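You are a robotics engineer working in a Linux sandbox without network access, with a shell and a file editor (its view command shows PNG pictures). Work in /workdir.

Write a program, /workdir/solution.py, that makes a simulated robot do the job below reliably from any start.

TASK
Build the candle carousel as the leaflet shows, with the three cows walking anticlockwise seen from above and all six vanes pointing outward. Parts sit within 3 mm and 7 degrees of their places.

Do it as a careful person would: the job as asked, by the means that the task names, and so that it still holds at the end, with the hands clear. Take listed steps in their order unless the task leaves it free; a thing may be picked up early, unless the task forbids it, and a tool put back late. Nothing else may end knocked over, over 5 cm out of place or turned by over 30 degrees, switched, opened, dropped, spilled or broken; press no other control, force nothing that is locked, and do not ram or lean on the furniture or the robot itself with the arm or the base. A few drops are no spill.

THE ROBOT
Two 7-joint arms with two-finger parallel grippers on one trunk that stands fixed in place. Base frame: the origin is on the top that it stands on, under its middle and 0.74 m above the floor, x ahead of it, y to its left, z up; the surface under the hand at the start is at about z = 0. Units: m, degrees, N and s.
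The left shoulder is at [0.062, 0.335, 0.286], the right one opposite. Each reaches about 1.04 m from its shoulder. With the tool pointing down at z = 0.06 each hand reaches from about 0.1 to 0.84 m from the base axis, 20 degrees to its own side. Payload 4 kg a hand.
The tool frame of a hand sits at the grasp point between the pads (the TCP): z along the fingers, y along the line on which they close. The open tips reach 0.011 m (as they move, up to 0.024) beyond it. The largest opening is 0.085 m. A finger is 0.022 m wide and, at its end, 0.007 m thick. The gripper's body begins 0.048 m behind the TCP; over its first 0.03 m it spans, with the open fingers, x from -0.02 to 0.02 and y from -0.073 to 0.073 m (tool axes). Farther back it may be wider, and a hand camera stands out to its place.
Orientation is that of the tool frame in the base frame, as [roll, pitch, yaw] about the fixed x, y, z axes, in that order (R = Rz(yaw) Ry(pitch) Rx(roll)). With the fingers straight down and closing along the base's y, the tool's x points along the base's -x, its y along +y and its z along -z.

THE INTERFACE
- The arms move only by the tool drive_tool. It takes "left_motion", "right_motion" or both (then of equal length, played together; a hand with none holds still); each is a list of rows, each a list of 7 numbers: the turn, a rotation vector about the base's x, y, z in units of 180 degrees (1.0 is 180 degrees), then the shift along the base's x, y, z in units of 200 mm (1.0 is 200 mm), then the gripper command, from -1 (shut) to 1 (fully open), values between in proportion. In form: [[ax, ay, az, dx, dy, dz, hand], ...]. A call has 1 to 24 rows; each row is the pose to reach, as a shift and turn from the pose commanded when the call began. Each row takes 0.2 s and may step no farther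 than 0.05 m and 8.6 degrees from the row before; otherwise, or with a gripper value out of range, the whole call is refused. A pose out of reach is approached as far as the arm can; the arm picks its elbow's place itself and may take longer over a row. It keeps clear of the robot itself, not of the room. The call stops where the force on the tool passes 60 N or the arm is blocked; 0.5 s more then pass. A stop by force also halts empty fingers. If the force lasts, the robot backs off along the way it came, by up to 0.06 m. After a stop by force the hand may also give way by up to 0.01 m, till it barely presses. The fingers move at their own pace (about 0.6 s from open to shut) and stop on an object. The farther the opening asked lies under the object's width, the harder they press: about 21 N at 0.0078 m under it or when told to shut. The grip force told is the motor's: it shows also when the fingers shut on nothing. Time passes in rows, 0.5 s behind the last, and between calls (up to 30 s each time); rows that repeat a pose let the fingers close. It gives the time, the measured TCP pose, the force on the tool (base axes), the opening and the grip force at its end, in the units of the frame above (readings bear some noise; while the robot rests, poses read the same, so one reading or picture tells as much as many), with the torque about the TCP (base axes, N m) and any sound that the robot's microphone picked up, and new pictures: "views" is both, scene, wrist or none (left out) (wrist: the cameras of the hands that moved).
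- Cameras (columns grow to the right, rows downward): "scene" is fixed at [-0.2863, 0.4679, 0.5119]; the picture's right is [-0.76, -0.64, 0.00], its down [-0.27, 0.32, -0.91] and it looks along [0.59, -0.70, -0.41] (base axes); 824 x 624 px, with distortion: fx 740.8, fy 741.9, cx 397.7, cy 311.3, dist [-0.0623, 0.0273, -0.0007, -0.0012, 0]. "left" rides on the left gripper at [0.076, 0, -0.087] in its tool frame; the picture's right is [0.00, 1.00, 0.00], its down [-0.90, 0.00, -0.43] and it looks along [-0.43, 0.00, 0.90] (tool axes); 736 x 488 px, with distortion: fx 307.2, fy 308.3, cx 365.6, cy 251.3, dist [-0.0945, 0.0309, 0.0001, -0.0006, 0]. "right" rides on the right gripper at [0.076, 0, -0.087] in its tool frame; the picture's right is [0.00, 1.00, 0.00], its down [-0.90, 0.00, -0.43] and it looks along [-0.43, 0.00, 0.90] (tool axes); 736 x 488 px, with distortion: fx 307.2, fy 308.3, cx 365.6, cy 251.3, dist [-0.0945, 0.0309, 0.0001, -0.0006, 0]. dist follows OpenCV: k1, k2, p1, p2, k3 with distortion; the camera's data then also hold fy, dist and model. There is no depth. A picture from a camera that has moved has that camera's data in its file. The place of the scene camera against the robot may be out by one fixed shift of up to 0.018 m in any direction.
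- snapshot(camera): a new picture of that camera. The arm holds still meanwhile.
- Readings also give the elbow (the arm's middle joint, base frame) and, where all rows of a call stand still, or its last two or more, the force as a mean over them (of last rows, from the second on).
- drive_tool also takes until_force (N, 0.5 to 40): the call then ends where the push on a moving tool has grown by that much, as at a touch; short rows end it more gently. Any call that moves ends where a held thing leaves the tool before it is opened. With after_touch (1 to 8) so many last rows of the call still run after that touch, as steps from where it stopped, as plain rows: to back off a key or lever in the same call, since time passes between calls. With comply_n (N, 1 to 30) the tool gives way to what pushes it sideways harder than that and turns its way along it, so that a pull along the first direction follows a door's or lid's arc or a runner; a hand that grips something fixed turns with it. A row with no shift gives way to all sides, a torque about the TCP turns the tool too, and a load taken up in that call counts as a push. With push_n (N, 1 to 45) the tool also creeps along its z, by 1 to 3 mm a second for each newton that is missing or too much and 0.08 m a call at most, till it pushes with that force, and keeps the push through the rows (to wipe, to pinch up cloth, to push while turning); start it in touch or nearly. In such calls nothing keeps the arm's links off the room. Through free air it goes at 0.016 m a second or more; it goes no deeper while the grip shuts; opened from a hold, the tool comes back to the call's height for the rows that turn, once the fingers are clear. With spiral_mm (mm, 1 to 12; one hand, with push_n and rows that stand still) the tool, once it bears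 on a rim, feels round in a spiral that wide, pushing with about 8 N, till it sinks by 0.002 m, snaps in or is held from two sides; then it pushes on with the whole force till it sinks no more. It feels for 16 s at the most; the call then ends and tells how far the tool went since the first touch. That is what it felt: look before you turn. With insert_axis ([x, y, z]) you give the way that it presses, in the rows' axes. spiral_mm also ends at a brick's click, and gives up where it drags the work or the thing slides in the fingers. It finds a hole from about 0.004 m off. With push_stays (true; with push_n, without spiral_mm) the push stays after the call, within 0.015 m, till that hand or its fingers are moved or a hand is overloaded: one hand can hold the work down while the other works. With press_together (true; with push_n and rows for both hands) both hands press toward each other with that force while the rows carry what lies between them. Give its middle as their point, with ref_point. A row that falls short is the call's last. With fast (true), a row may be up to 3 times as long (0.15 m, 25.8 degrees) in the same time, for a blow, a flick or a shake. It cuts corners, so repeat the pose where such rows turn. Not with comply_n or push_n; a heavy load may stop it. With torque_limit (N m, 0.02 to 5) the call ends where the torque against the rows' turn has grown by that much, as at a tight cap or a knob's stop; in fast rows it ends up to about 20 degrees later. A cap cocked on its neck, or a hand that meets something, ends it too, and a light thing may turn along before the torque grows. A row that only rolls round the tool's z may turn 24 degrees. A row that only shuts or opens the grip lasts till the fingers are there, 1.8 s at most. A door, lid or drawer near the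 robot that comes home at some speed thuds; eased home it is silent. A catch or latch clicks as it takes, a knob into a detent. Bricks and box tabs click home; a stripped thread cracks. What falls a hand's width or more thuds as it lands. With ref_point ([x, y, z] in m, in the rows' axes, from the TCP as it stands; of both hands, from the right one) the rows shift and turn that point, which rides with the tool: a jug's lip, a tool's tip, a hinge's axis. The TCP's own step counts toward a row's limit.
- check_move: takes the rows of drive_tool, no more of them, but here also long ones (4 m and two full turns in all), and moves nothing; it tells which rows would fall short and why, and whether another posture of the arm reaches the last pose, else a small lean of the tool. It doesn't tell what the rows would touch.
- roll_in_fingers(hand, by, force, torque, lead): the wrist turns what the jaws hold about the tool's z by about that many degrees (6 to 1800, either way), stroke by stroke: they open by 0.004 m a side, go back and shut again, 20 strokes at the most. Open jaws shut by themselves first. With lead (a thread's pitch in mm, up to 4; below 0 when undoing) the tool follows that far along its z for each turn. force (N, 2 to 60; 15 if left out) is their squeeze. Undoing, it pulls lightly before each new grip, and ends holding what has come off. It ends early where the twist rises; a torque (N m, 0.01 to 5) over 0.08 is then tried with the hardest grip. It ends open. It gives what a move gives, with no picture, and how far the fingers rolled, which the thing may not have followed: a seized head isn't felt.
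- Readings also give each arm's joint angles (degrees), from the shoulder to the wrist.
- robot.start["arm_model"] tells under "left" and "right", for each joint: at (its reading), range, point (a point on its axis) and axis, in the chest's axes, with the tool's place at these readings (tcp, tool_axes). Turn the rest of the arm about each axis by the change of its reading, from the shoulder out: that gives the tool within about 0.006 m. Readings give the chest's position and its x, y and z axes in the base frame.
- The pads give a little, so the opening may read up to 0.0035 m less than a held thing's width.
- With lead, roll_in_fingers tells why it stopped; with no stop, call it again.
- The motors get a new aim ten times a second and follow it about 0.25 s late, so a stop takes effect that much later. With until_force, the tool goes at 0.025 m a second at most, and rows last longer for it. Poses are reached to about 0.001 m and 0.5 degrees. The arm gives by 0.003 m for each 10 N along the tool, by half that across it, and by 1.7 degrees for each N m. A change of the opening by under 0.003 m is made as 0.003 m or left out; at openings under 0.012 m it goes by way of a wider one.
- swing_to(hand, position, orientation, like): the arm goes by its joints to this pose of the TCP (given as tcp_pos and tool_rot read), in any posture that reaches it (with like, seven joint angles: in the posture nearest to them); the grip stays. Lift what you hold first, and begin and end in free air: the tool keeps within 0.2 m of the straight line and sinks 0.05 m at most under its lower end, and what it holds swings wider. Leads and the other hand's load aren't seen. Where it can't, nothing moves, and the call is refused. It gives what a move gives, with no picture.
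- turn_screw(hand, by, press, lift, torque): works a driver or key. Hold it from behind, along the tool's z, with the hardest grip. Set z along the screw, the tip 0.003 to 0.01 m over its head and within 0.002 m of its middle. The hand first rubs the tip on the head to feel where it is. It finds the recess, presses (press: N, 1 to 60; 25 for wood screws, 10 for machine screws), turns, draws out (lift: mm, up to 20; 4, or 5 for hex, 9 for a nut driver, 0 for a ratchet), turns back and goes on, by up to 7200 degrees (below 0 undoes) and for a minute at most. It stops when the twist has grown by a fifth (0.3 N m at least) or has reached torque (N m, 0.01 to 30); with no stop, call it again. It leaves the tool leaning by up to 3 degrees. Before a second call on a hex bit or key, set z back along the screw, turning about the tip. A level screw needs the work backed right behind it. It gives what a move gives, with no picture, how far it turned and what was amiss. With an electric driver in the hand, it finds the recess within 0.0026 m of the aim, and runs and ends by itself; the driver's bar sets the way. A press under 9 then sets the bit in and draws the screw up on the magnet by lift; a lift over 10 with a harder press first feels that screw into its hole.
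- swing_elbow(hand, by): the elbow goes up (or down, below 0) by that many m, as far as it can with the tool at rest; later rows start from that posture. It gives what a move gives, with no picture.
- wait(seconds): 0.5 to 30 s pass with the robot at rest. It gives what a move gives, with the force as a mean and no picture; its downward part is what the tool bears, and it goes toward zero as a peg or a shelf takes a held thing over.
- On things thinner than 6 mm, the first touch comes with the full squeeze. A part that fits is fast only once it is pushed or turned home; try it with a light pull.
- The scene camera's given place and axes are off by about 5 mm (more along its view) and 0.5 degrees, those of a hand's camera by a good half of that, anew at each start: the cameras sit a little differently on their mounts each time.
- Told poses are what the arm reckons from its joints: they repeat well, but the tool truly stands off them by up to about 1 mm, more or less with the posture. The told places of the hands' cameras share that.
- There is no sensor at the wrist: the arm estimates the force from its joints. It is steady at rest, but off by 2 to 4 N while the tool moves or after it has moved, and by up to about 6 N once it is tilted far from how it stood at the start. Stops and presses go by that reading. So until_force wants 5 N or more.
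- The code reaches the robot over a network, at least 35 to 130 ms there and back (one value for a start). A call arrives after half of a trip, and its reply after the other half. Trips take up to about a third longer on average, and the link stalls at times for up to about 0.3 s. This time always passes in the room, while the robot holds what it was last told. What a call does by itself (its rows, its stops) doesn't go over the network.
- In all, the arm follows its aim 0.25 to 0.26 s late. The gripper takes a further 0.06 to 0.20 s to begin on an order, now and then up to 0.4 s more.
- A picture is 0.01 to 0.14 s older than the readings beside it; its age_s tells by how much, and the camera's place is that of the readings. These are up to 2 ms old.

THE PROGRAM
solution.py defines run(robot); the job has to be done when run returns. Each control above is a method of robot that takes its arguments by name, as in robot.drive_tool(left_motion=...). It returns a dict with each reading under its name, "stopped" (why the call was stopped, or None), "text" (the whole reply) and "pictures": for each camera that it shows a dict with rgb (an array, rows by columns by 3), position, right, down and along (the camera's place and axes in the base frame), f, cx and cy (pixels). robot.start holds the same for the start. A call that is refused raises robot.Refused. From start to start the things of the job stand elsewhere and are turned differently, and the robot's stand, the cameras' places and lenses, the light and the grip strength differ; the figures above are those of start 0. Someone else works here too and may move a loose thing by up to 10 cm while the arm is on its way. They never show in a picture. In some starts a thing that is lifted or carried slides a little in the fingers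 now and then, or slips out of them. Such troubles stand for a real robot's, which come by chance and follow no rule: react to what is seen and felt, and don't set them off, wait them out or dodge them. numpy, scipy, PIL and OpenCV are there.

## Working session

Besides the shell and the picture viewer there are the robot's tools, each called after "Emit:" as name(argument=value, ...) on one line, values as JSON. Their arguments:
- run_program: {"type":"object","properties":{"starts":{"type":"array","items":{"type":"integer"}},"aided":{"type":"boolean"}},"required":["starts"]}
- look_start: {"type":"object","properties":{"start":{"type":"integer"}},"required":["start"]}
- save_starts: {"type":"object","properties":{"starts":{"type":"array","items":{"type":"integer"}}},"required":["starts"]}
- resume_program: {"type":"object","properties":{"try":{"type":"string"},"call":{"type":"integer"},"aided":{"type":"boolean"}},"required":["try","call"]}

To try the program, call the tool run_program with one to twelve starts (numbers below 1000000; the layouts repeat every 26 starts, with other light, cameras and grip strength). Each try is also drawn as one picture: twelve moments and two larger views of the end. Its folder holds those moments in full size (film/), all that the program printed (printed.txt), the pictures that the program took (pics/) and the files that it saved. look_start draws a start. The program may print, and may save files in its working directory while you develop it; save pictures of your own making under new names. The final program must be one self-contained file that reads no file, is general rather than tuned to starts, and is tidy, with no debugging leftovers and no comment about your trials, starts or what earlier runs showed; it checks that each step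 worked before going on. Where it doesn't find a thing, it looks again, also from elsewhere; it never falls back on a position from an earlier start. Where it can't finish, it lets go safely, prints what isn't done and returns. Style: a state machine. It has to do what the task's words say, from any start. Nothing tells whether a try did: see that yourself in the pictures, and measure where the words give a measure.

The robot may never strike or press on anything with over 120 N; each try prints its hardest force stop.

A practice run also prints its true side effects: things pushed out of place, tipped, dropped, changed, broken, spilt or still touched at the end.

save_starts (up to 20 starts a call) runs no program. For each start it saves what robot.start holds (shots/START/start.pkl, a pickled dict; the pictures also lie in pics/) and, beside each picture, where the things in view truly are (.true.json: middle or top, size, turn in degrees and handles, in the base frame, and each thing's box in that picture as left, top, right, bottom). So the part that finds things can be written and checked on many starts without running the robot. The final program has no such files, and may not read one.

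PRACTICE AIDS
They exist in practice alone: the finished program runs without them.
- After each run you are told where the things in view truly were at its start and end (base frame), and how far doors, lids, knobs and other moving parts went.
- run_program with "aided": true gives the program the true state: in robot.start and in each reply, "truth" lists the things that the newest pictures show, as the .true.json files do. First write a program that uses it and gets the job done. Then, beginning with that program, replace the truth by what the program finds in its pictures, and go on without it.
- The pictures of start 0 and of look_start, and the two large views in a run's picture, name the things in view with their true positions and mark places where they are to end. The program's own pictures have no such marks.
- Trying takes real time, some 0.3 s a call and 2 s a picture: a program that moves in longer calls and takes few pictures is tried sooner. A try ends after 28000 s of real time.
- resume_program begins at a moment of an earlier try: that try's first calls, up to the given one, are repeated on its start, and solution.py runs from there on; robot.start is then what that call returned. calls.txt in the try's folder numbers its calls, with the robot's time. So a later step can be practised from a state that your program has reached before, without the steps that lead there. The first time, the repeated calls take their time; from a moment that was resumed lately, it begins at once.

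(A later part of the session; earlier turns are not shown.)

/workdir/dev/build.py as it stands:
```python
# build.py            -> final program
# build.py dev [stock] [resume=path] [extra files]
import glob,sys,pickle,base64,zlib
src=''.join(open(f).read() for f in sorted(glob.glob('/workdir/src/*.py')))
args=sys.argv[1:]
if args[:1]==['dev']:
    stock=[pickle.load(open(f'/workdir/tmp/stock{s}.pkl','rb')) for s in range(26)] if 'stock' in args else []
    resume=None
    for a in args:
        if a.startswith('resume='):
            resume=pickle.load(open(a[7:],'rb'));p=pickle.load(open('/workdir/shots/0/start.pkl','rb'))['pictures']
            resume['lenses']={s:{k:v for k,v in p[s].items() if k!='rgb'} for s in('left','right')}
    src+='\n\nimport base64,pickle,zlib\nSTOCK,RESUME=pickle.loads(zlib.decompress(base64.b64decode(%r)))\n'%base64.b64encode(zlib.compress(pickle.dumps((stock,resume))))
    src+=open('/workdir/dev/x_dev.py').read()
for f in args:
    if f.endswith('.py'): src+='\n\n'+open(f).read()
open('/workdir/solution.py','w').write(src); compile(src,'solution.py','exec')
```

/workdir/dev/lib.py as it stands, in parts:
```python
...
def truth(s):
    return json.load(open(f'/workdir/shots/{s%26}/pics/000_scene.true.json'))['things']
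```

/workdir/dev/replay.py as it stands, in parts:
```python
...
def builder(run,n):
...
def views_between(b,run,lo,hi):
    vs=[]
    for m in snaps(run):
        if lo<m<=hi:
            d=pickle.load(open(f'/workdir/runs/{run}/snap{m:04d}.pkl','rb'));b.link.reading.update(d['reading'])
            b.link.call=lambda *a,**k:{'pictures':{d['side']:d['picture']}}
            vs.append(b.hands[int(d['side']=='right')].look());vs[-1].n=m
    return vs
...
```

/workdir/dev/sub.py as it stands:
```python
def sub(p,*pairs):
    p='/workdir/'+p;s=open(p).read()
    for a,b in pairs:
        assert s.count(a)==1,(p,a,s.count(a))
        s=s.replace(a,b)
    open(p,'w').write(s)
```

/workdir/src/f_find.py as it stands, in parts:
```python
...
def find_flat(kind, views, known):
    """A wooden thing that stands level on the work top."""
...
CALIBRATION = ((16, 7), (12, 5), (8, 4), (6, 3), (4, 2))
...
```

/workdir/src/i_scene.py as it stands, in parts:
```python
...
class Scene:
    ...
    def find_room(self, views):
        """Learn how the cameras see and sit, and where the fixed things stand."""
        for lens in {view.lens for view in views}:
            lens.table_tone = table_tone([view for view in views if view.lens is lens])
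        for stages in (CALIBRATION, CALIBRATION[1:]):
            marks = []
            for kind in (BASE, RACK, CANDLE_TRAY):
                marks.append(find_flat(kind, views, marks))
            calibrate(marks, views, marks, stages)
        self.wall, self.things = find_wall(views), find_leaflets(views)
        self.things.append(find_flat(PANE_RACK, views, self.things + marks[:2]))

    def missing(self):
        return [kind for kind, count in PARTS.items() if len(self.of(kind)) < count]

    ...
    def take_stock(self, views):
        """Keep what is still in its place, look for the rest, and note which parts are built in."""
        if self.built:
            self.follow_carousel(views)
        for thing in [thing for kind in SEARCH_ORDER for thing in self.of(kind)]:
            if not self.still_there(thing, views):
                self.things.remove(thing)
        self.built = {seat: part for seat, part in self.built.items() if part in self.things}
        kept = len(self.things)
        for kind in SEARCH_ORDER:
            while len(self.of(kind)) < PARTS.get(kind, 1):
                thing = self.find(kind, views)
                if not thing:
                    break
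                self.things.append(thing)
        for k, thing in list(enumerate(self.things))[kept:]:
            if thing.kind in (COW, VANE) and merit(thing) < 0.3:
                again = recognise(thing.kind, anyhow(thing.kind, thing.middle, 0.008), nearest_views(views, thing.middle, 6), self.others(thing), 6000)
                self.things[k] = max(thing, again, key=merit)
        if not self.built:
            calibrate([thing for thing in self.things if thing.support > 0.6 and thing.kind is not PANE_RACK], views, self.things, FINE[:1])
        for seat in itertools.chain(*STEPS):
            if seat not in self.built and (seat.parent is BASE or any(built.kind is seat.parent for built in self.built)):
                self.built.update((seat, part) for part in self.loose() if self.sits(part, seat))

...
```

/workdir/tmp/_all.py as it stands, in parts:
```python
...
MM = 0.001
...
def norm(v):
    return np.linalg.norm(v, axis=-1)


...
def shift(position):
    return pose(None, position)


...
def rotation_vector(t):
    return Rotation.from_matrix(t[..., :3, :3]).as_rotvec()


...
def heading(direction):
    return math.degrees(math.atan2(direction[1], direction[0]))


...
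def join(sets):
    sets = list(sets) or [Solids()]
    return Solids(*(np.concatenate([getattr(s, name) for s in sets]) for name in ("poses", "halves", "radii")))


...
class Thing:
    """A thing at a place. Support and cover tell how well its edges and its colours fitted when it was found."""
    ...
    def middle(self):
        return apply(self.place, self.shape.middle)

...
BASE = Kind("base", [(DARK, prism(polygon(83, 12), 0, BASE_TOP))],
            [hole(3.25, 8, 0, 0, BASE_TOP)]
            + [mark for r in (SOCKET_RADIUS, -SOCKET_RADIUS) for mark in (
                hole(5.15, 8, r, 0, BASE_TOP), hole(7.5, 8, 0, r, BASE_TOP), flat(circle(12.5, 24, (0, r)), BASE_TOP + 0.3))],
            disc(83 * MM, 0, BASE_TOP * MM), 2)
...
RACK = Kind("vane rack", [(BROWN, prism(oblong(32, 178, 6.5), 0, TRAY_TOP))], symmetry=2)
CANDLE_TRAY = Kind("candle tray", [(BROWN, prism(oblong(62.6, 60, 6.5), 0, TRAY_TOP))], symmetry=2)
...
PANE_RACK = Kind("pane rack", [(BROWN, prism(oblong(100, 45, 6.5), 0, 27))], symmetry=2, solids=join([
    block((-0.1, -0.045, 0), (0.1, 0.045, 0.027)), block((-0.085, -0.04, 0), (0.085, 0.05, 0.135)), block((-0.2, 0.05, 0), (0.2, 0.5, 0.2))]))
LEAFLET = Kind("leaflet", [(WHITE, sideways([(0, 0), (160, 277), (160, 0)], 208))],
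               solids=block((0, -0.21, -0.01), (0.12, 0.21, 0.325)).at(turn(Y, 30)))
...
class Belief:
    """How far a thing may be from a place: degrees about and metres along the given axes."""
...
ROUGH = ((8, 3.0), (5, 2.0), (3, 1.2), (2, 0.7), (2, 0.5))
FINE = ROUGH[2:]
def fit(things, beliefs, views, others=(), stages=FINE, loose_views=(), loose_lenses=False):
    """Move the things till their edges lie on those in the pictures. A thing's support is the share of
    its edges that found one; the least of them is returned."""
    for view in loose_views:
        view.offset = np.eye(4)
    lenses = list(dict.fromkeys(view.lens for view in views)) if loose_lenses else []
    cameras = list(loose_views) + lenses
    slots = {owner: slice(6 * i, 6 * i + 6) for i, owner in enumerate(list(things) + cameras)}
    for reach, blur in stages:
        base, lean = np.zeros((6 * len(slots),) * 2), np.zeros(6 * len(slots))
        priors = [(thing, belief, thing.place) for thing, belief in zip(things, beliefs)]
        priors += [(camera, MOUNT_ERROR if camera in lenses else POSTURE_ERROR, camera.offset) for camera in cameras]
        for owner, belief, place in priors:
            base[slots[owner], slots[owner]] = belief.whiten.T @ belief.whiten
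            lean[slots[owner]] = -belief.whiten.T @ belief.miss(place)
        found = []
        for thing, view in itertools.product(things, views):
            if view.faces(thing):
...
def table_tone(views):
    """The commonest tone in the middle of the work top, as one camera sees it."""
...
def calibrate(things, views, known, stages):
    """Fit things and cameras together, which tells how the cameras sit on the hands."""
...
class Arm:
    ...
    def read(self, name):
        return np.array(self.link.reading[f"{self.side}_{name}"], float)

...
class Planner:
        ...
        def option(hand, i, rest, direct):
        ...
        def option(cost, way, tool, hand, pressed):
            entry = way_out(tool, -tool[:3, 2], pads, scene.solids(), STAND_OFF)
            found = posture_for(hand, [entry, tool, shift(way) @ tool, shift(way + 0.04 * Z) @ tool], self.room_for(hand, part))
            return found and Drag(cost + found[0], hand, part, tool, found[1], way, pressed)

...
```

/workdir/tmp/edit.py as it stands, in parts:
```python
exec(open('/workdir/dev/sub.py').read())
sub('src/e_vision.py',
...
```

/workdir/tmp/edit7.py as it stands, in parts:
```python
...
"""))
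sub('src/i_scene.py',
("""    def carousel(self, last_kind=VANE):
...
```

```bash
cd /workdir && cat > tmp/q3.py <<'E'
exec(open('/workdir/dev/replay.py').read())
def off(l): return np.r_[l.offset[:3,3]*1e3,np.degrees(rotation_vector(l.offset))].round(2)
for run in sys.argv[1:]:
    n=sorted(int(f[-8:-4]) for f in glob.glob(f'/workdir/runs/{run}/state*.pkl'))[1]
    b=builder(run,n);vs=views_between(b,run,0,n);sc=b.scene
    o=[off(h.lens) for h in b.hands]
    things=[t for t in sc.things if t.kind not in (PANE_RACK,LEAFLET)]
    s0=fit([Thing(t.kind,t.place) for t in things],[Belief(t.place,1,MM) for t in things],vs,(),FINE[2:],vs)
    calibrate(things,vs,sc.things,ROUGH);o1=[off(h.lens) for h in b.hands]
    calibrate(things,vs,sc.things,ROUGH);o2=[off(h.lens) for h in b.hands]
    f=lambda a,b:' '.join(f'{norm((x-y)[:3]):.1f}mm/{norm((x-y)[3:]):.2f}' for x,y in zip(a,b))
    print(run,'size',f(o2,[0,0]),'| pass1',f(o,o1),'| pass2',f(o1,o2),np.mean([t.support for t in things]).round(3),flush=True)
E
export OPENBLAS_NUM_THREADS=1; (timeout 550 python3 tmp/q3.py $(cd runs; ls -d 027_*) > tmp/a.txt 2>&1 &  timeout 550 python3 tmp/q3.py $(cd runs; ls -d 028_*) > tmp/b.txt 2>&1; wait); cat tmp/a.txt tmp/b.txt
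```

```text
027_start234 size 3.1mm/0.53 3.4mm/0.41 | pass1 0.3mm/0.02 0.0mm/0.01 | pass2 0.0mm/0.00 0.0mm/0.01 0.805
027_start235 size 5.3mm/0.14 7.2mm/0.46 | pass1 0.3mm/0.02 0.1mm/0.01 | pass2 0.0mm/0.00 0.0mm/0.00 0.799
027_start236 size 1.8mm/0.13 4.4mm/0.06 | pass1 0.1mm/0.03 0.0mm/0.02 | pass2 0.0mm/0.00 0.0mm/0.01 0.82
027_start237 size 2.9mm/0.32 4.9mm/0.24 | pass1 0.4mm/0.02 0.1mm/0.02 | pass2 0.0mm/0.01 0.0mm/0.00 0.828
027_start239 size 3.6mm/0.26 7.1mm/0.34 | pass1 0.2mm/0.02 0.0mm/0.02 | pass2 0.0mm/0.00 0.0mm/0.01 0.812
027_start244 size 5.1mm/0.15 3.7mm/0.20 | pass1 0.2mm/0.02 0.1mm/0.02 | pass2 0.0mm/0.01 0.0mm/0.00 0.806
027_start246 size 3.0mm/0.36 6.4mm/0.33 | pass1 0.2mm/0.01 0.1mm/0.01 | pass2 0.0mm/0.00 0.0mm/0.01 0.801
027_start248 size 2.9mm/0.22 6.5mm/0.28 | pass1 0.3mm/0.03 0.0mm/0.01 | pass2 0.1mm/0.01 0.0mm/0.00 0.767
027_start251 size 4.5mm/0.07 5.4mm/0.34 | pass1 0.2mm/0.02 0.0mm/0.01 | pass2 0.0mm/0.00 0.0mm/0.01 0.844
027_start253 size 10.5mm/0.22 3.2mm/0.28 | pass1 0.3mm/0.02 0.2mm/0.01 | pass2 0.1mm/0.01 0.0mm/0.01 0.826
027_start254 size 2.7mm/0.24 3.5mm/0.31 | pass1 0.3mm/0.02 0.1mm/0.01 | pass2 0.0mm/0.00 0.0mm/0.00 0.812
027_start259 size 3.4mm/0.27 5.4mm/0.50 | pass1 0.0mm/0.00 0.0mm/0.01 | pass2 0.0mm/0.00 0.0mm/0.01 0.85
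028_start235 size 5.8mm/0.15 6.6mm/0.46 | pass1 0.4mm/0.07 2.9mm/0.34 | pass2 0.1mm/0.01 0.1mm/0.00 0.793
028_start237 size 2.6mm/0.32 4.8mm/0.29 | pass1 0.4mm/0.03 0.1mm/0.02 | pass2 0.0mm/0.01 0.0mm/0.00 0.826
028_start246 size 3.2mm/0.37 6.2mm/0.32 | pass1 0.2mm/0.02 0.0mm/0.01 | pass2 0.0mm/0.01 0.0mm/0.01 0.802
028_start251 size 4.4mm/0.07 5.5mm/0.34 | pass1 0.2mm/0.03 0.0mm/0.01 | pass2 0.0mm/0.00 0.0mm/0.00 0.847
028_start259 size 3.3mm/0.26 5.4mm/0.49 | pass1 0.0mm/0.00 0.0mm/0.00 | pass2 0.0mm/0.00 0.0mm/0.01 0.847
028_start261 size 3.8mm/0.16 4.0mm/0.48 | pass1 0.4mm/0.05 0.1mm/0.02 | pass2 0.1mm/0.01 0.1mm/0.01 0.797
028_start263 size 5.3mm/0.24 1.1mm/0.39 | pass1 0.3mm/0.03 0.0mm/0.02 | pass2 0.0mm/0.01 0.0mm/0.00 0.804
028_start266 size 4.2mm/0.33 2.5mm/0.28 | pass1 0.3mm/0.01 0.1mm/0.02 | pass2 0.1mm/0.01 0.0mm/0.01 0.844
028_start268 size 11.1mm/0.28 4.7mm/0.16 | pass1 0.1mm/0.00 0.1mm/0.00 | pass2 0.0mm/0.00 0.1mm/0.01 0.845
028_start271 size 0.8mm/0.39 6.5mm/0.36 | pass1 0.1mm/0.00 0.0mm/0.00 | pass2 0.0mm/0.00 0.0mm/0.01 0.809
028_start275 size 2.0mm/0.22 8.1mm/0.37 | pass1 0.3mm/0.02 0.0mm/0.01 | pass2 0.0mm/0.00 0.0mm/0.01 0.839
028_start284 size 4.7mm/0.35 3.3mm/0.15 | pass1 0.2mm/0.02 0.0mm/0.01 | pass2 0.0mm/0.01 0.0mm/0.00 0.836
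```

```bash
cd /workdir && export OPENBLAS_NUM_THREADS=1 && python3 - <<'E'
exec(open('/workdir/dev/sub.py').read())
sub('src/i_scene.py',("if thing.support > 0.6 and thing.kind is not PANE_RACK], views, self.things, FINE[:1])","if thing.support > 0.5 and thing.kind is not PANE_RACK], views, self.things, ROUGH)"))
E
cat > tmp/q4.py <<'E'
exec(open('/workdir/dev/replay.py').read())
def off(l): return np.r_[l.offset[:3,3]*1e3,np.degrees(rotation_vector(l.offset))].round(2)
run=sys.argv[1]
n=sorted(int(f[-8:-4]) for f in glob.glob(f'/workdir/runs/{run}/state*.pkl'))[1]
b=builder(run,n);vs=views_between(b,run,0,n)
for h in b.hands: h.lens.offset=np.eye(4)
sc=Scene();_c=calibrate
def calibrate(things,*a):
    print('before',[f'{t.kind.name[:6]} {t.support:.2f} {t.middle[:2].round(3)}' if len(things)<4 else round(t.support,2) for t in things]);_c(things,*a);print('  after',[round(t.support,2) for t in things],*[off(h.lens) for h in b.hands],flush=True)
sc.find_room(vs[:12]);sc.take_stock(vs);print(sc.missing())
E
timeout 550 python3 tmp/q4.py 028_start235 > tmp/a.txt 2>&1 & timeout 550 python3 tmp/q4.py 027_start235 > tmp/b.txt 2>&1; wait; cat tmp/a.txt tmp/b.txt | sed 's/np.float64//g'
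```

```text
before ['base 0.36 [ 0.28 -0.08]', 'vane r 0.46 [ 0.43 -0.02]', 'candle 0.44 [ 0.33 -0.26]']
  after [(0.39), (0.79), (0.58)] [-1.42  0.53  3.87  0.05  0.18 -0.2 ] [-3.99  0.1   1.33  0.12  0.69 -0.36]
before ['base 0.37 [ 0.28 -0.08]', 'vane r 0.80 [ 0.43 -0.01]', 'candle 0.58 [ 0.33 -0.26]']
  after [(0.37), (0.77), (0.59)] [-0.98 -0.31  3.62 -0.11  0.11 -0.09] [-5.87 -0.33  3.22  0.14  1.01 -0.29]
before [(0.66), (0.52), (0.6), (0.55), (0.52), (0.5), (0.54), (0.6), (0.58), (0.6), (0.64), (0.56), (0.56), (0.53), (0.53)]
  after [(0.75), (0.56), (0.75), (0.56), (0.54), (0.61), (0.77), (0.64), (0.58), (0.62), (0.64), (0.65), (0.5), (0.58), (0.65)] [-0.74  1.46  4.18 -0.14 -0.01 -0.01] [-0.59 -0.32 -2.55 -0.08  0.12 -0.11]
[]
before ['base 0.39 [ 0.28 -0.08]', 'vane r 0.48 [ 0.43 -0.02]', 'candle 0.44 [ 0.33 -0.26]']
  after [(0.87), (0.93), (0.63)] [-0.6   3.58  2.92 -0.12 -0.04 -0.02] [ 2.74  0.8  -7.42 -0.1  -0.42 -0.24]
before ['base 0.87 [ 0.28 -0.08]', 'vane r 0.92 [ 0.43 -0.01]', 'candle 0.86 [ 0.33 -0.26]']
  after [(0.87), (0.93), (0.87)] [-0.5   3.37  3.16 -0.14 -0.06 -0.03] [ 2.74  0.4  -7.06 -0.15 -0.41 -0.24]
before [(0.84), (0.9), (0.85), (0.82), (0.8), (0.69), (0.74), (0.87), (0.54), (0.63), (0.82), (0.55), (0.85), (0.73), (0.8), (0.75), (0.88), (0.87), (0.74), (0.8), (0.79), (0.71)]
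  after [(0.85), (0.94), (0.93), (0.91), (0.85), (0.77), (0.77), (0.86), (0.62), (0.71), (0.86), (0.59), (0.91), (0.74), (0.8), (0.72), (0.86), (0.84), (0.77), (0.8), (0.77), (0.7)] [-0.6   3.38  4.04 -0.1  -0.1   0.03] [ 2.55  0.15 -6.79 -0.17 -0.37 -0.22]
[]
```

```bash
cd /workdir && export OPENBLAS_NUM_THREADS=1 && grep -n "^def find_flat" -A32 src/f_find.py; cat > tmp/q5.py <<'E'
exec(open('/workdir/dev/replay.py').read())
def off(l): return np.r_[l.offset[:3,3]*1e3,np.degrees(rotation_vector(l.offset))].round(1)
run=sys.argv[1]
n=sorted(int(f[-8:-4]) for f in glob.glob(f'/workdir/runs/{run}/state*.pkl'))[1]
b=builder(run,n);views=views_between(b,run,0,n)[:12]
for dz in itertools.product((0,-6,6),repeat=2):
    t0=time.time()
    for h,z in zip(b.hands,dz): h.lens.offset=shift(z*MM*Z)
    for v in views: v.offset=np.eye(4)
    for stages in (CALIBRATION, CALIBRATION[1:]):
        marks = []
        for kind in (BASE, RACK, CANDLE_TRAY):
            marks.append(find_flat(kind, views, marks))
        calibrate(marks, views, marks, stages)
    print(run,dz,[round(float(t.support),2) for t in marks],round(heading(marks[0].place[:,0])),*[off(h.lens) for h in b.hands],round(time.time()-t0),flush=True)
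E
timeout 550 python3 tmp/q5.py 028_start235 > tmp/a.txt 2>&1 & timeout 550 python3 tmp/q5.py 028_start268 > tmp/b.txt 2>&1; wait; cat tmp/a.txt tmp/b.txt
```

```text
84:def find_flat(kind, views, known):
85-    """A wooden thing that stands level on the work top."""
86-    top = [kind.shape.points[:, 2].max()]
87-    if kind is PANE_RACK:
88-        ground, allowed = -chart(views, [TOP], [0.01])[0], np.abs(GRID[..., 1] - 0.34) < 0.11
89-    else:
90-        own = [BROWN, LIGHT] if kind is FRAME else kind.shape.colours[:1]
91-        wood = (chart(views, own + [DARK, BROWN], top, known)[0] + chart(views, own, top, known)[0]) / 2
92-        ground, allowed = np.maximum(wood, chart(views, [LIGHT, RED, HIDE], top)[0] / 2 - 0.4), among_the_kit(known)
93-    headings = [0] if kind in (BASE, PANE_RACK) else np.arange(0, 360 / kind.symmetry, 3)
94-    options = []
95-    for score, place in stamped(kind.shape.pieces, np.where(taken(known), -1, ground), headings, 1 if kind is BASE else 3, allowed):
96-        thing = Thing(kind, place)
97-        if kind is BASE:
98-            fit([thing], [standing(thing.place, 0.01, 4 * MM)], views, known, ROUGH[:2])
99-            find_turn([thing], views, known)
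100-        fit([thing], [standing(thing.place, 3, 4 * MM)], views, known, ROUGH)
101-        thing.cover = 1.5 * score
102-        options.append(thing)
103-    return max(options, key=merit)
104-
105-
106-def find_turn(things, views, known):
107-    """Turn a nearly round thing about its axis till its holes, and the things in them, lie on those in the pictures."""
108-    views, axes = nearest_views(views, things[0].middle, 4), things[0].place
109-    half = 180 if things[1:] else 180 / things[0].kind.symmetry
110-
111-    def turned(degrees):
112-        trial = [Thing(thing.kind, axes @ turn(Z, degrees) @ inverse(axes) @ thing.place) for thing in things]
113-        fit(trial, [Belief(thing.place, (0.01, 0.01, 3), 0.5 * MM, axes) for thing in trial], views, known, FINE[:2])
114-        return sum(thing.support for thing in trial) + 0.1 * len(things[1:]) * (degrees == 0), trial
115-
116-    for thing, best in zip(things, max(map(turned, np.arange(-half, half, 5)), key=lambda option: option[0])[1]):
028_start235 (0, 0) [0.37, 0.77, 0.59] -76 [-1.  -0.3  3.6 -0.1  0.1 -0.1] [-5.9 -0.3  3.2  0.1  1.  -0.3] 8
028_start235 (0, -6) [0.87, 0.93, 0.87] -90 [-0.4  3.   3.9 -0.2 -0.1 -0. ] [ 2.3  0.  -6.3 -0.2 -0.3 -0.2] 7
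028_start235 (0, 6) [0.87, 0.93, 0.88] -90 [-0.4  3.1  3.8 -0.2 -0.1 -0. ] [ 2.4  0.1 -6.4 -0.2 -0.3 -0.2] 7
028_start235 (-6, 0) [0.7, 0.8, 0.8] -90 [-4.1  7.4  0.5  0.6  0.1  0.2] [ 2.1 -0.6 -5.8 -0.3 -0.3 -0.2] 7
028_start235 (-6, -6) [0.64, 0.55, 0.77] -89 [-2.   7.   0.7  1.   0.4  0. ] [ 2.8  2.3 -5.3  0.2 -0.3 -0.8] 7
028_start235 (-6, 6) [0.77, 0.83, 0.82] -90 [-2.8  6.9  1.3  0.5 -0.   0.2] [ 2.4  0.1 -6.4 -0.2 -0.4 -0.2] 8
028_start235 (6, 0) [0.87, 0.92, 0.87] -90 [-0.3  2.2  5.2 -0.2 -0.1 -0. ] [ 1.9 -1.1 -5.1 -0.3 -0.3 -0.2] 8
028_start235 (6, -6) [0.87, 0.93, 0.88] -90 [-0.4  3.   3.9 -0.2 -0.1 -0. ] [ 2.3 -0.  -6.3 -0.2 -0.3 -0.2] 8
028_start235 (6, 6) [0.86, 0.88, 0.49] -90 [ 0.7  1.1  6.8 -0.3 -0.3 -0. ] [ 1.9 -1.4 -2.  -0.2 -0.3 -0.2] 8
028_start268 (0, 0) [0.92, 0.87, 0.93] -90 [  0.9   1.5 -10.2  -0.2  -0.2   0.2] [ 0.7  2.1 -3.3 -0.  -0.   0.2] 9
028_start268 (0, -6) [0.91, 0.87, 0.93] -90 [  0.9   1.3 -10.   -0.2  -0.2   0.2] [ 0.7  2.  -3.2 -0.1 -0.   0.2] 7
028_start268 (0, 6) [0.92, 0.88, 0.93] -90 [  0.8   1.9 -10.7  -0.2  -0.2   0.2] [ 0.9  2.5 -3.8  0.  -0.   0.2] 7
028_start268 (-6, 0) [0.91, 0.87, 0.93] -90 [  0.9   1.3 -10.   -0.2  -0.2   0.2] [ 0.7  2.  -3.2 -0.1 -0.   0.2] 7
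028_start268 (-6, -6) [0.92, 0.87, 0.93] -90 [  0.8   1.7 -10.4  -0.2  -0.2   0.2] [ 0.8  2.2 -3.5 -0.  -0.   0.2] 8
028_start268 (-6, 6) [0.92, 0.86, 0.93] -90 [ 0.9  1.1 -9.7 -0.2 -0.2  0.2] [ 0.6  1.6 -2.8 -0.1  0.   0.2] 8
028_start268 (6, 0) [0.91, 0.86, 0.92] -90 [ 0.9  0.8 -9.2 -0.2 -0.2  0.2] [ 0.6  1.4 -2.4 -0.1  0.   0.2] 8
028_start268 (6, -6) [0.92, 0.87, 0.93] -90 [  0.8   1.6 -10.4  -0.2  -0.2   0.2] [ 0.8  2.2 -3.5 -0.  -0.   0.2] 8
028_start268 (6, 6) [0.92, 0.88, 0.93] -90 [  0.8   2.  -10.9  -0.2  -0.2   0.2] [ 0.9  2.5 -4.  -0.  -0.   0.2] 8
```

```bash
cd /workdir && export OPENBLAS_NUM_THREADS=1 && python3 - <<'E'
exec(open('/workdir/dev/sub.py').read())
sub('src/i_scene.py',('''        for lens in {view.lens for view in views}:
            lens.table_tone = table_tone([view for view in views if view.lens is lens])
        for stages in (CALIBRATION, CALIBRATION[1:]):
            marks = []
            for kind in (BASE, RACK, CANDLE_TRAY):
                marks.append(find_flat(kind, views, marks))
            calibrate(marks, views, marks, stages)
''','''        lenses = list(dict.fromkeys(view.lens for view in views))
        for lens in lenses:
            lens.table_tone = table_tone([view for view in views if view.lens is lens])
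        marks = find_mounts(lenses, views)
'''))
open('src/f_find.py','a').write('''

def find_mounts(lenses, views):
    """Calibrate the cameras by the base and two trays, which are returned. A fit that settles badly starts afresh from other mounts."""
    cameras, options = [*lenses, *views], []
    for depths in itertools.product((0, -5, 5), repeat=len(lenses)):
        for camera, depth in itertools.zip_longest(cameras, depths, fillvalue=0):
            camera.offset = shift(depth * MM * Z)
        for stages in (CALIBRATION, CALIBRATION[1:]):
            marks = []
            for kind in (BASE, RACK, CANDLE_TRAY):
                marks.append(find_flat(kind, views, marks))
            calibrate(marks, views, marks, stages)
        options.append((marks, [camera.offset for camera in cameras]))
        if min(mark.support for mark in marks) > 0.8:
            break
    marks, offsets = max(options, key=lambda option: sum(mark.support for mark in option[0]))
    for camera, offset in zip(cameras, offsets):
        camera.offset = offset
    return marks
''')
E
cat > tmp/q5.py <<'E'
exec(open('/workdir/dev/replay.py').read())
def off(l): return np.r_[l.offset[:3,3]*1e3,np.degrees(rotation_vector(l.offset))]
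_c=calibrate;cnt=[0]
def calibrate(*a): cnt[0]+=1;_c(*a)
for run in sys.argv[1:]:
    n=sorted(int(f[-8:-4]) for f in glob.glob(f'/workdir/runs/{run}/state*.pkl'))[1]
    b=builder(run,n);views=views_between(b,run,0,n)[:12];o=[off(h.lens) for h in b.hands];cnt[0]=0;t0=time.time()
    marks=find_mounts([h.lens for h in b.hands],views)
    print(run,cnt[0]//2,[round(float(t.support),2) for t in marks],round(heading(marks[0].place[:,0])),round(truth(int(run.split('start')[1]))[0]['yaw']),*[f'{norm((off(h.lens)-x)[:3]):.1f}mm' for h,x in zip(b.hands,o)],round(time.time()-t0),flush=True)
E
(timeout 560 python3 tmp/q5.py $(cd runs; ls -d 027_*) > tmp/a.txt 2>&1 &  timeout 560 python3 tmp/q5.py $(cd runs; ls -d 028_*) > tmp/b.txt 2>&1; wait); cat tmp/a.txt tmp/b.txt
```

```text
027_start234 1 [0.89, 0.9, 0.91] -92 -92 0.4mm 0.1mm 8
027_start235 1 [0.87, 0.93, 0.87] -90 -90 0.6mm 0.4mm 8
027_start236 1 [0.89, 0.93, 0.92] -90 -90 0.5mm 0.1mm 8
027_start237 1 [0.85, 0.92, 0.92] -90 -90 0.5mm 0.2mm 8
027_start239 1 [0.88, 0.89, 0.92] -90 -90 0.8mm 0.5mm 8
027_start244 9 [0.78, 0.91, 0.9] -88 -88 1.8mm 1.4mm 70
027_start246 1 [0.84, 0.92, 0.9] 86 -94 0.4mm 0.1mm 8
027_start248 1 [0.85, 0.93, 0.91] -90 -90 0.4mm 0.5mm 8
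027_start251 1 [0.86, 0.93, 0.93] -87 -87 0.2mm 0.1mm 8
027_start253 1 [0.85, 0.93, 0.9] -89 -89 1.1mm 1.1mm 7
027_start254 1 [0.88, 0.91, 0.93] -90 -90 0.7mm 0.8mm 8
027_start259 1 [0.88, 0.95, 0.94] -90 -90 0.5mm 0.2mm 8
028_start235 2 [0.87, 0.93, 0.87] -90 -90 0.6mm 2.9mm 16
028_start237 1 [0.85, 0.92, 0.92] -90 -90 0.3mm 0.2mm 8
028_start246 1 [0.83, 0.92, 0.9] 86 -94 0.3mm 0.2mm 8
028_start251 1 [0.86, 0.93, 0.92] -87 -87 0.3mm 0.1mm 8
028_start259 1 [0.88, 0.95, 0.94] -90 -90 0.5mm 0.3mm 8
028_start261 1 [0.88, 0.93, 0.87] -90 -90 0.3mm 0.3mm 8
028_start263 1 [0.83, 0.91, 0.91] -90 -90 0.4mm 0.6mm 8
028_start266 1 [0.91, 0.91, 0.94] -90 -90 0.5mm 0.4mm 8
028_start268 1 [0.92, 0.87, 0.93] -90 -90 0.9mm 0.7mm 8
028_start271 1 [0.89, 0.85, 0.93] -90 -89 0.6mm 0.8mm 8
028_start275 1 [0.9, 0.94, 0.93] -90 -90 0.2mm 0.4mm 8
028_start284 1 [0.91, 0.85, 0.94] -90 -90 0.6mm 0.6mm 8
```

```bash
cd /workdir && export OPENBLAS_NUM_THREADS=1 && cp -r src tmp/src_bak12 && python3 dev/build.py && cp solution.py tmp/solution_029.py && python3 -c "
import ast,re
s=open('solution.py').read();t=ast.parse(s);print(len(s.split('\n')),'lines; longest',max(map(len,s.split('\n'))))
names=[n.name for n in ast.walk(t) if isinstance(n,(ast.FunctionDef,ast.ClassDef))]+[x.id for n in t.body if isinstance(n,ast.Assign) for tg in n.targets for x in ast.walk(tg) if isinstance(x,ast.Name)]
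print('unused',[n for n in set(names) if len(re.findall(r'\b'+n+r'\b',s))<2])
print(re.findall(r'.*(?:open\(|pickle|DEV|truth|debug|TODO).*',s))
" && head -30 solution.py
```

```text
2718 lines; longest 160
unused ['__call__', '__getitem__']
[]
"""Builds the candle carousel: platter, cows, pillars, candles, crossbar, hub and vanes, in the leaflet's order.

The hand cameras find each part by its colour and fit a model to its edges. For every seat a planner chooses a grasp,
with a handover between the hands where the part lies the wrong way. The state machine (Builder) picks the part, measures
it in the fingers, inserts it under a force guard, checks that it is home, and looks again after any setback.
"""
import collections
import contextlib
import functools
import itertools
import math

import cv2
import numpy as np
from scipy import ndimage
from scipy.spatial import ConvexHull, cKDTree
from scipy.spatial.transform import Rotation

MM = 0.001
X, Y, Z = np.eye(3)


# ------------------------------------------------------------------ rigid motions

def unit(v):
    v = np.asarray(v, float)
    return v / np.maximum(np.linalg.norm(v, axis=-1, keepdims=True), 1e-12)


def norm(v):
```

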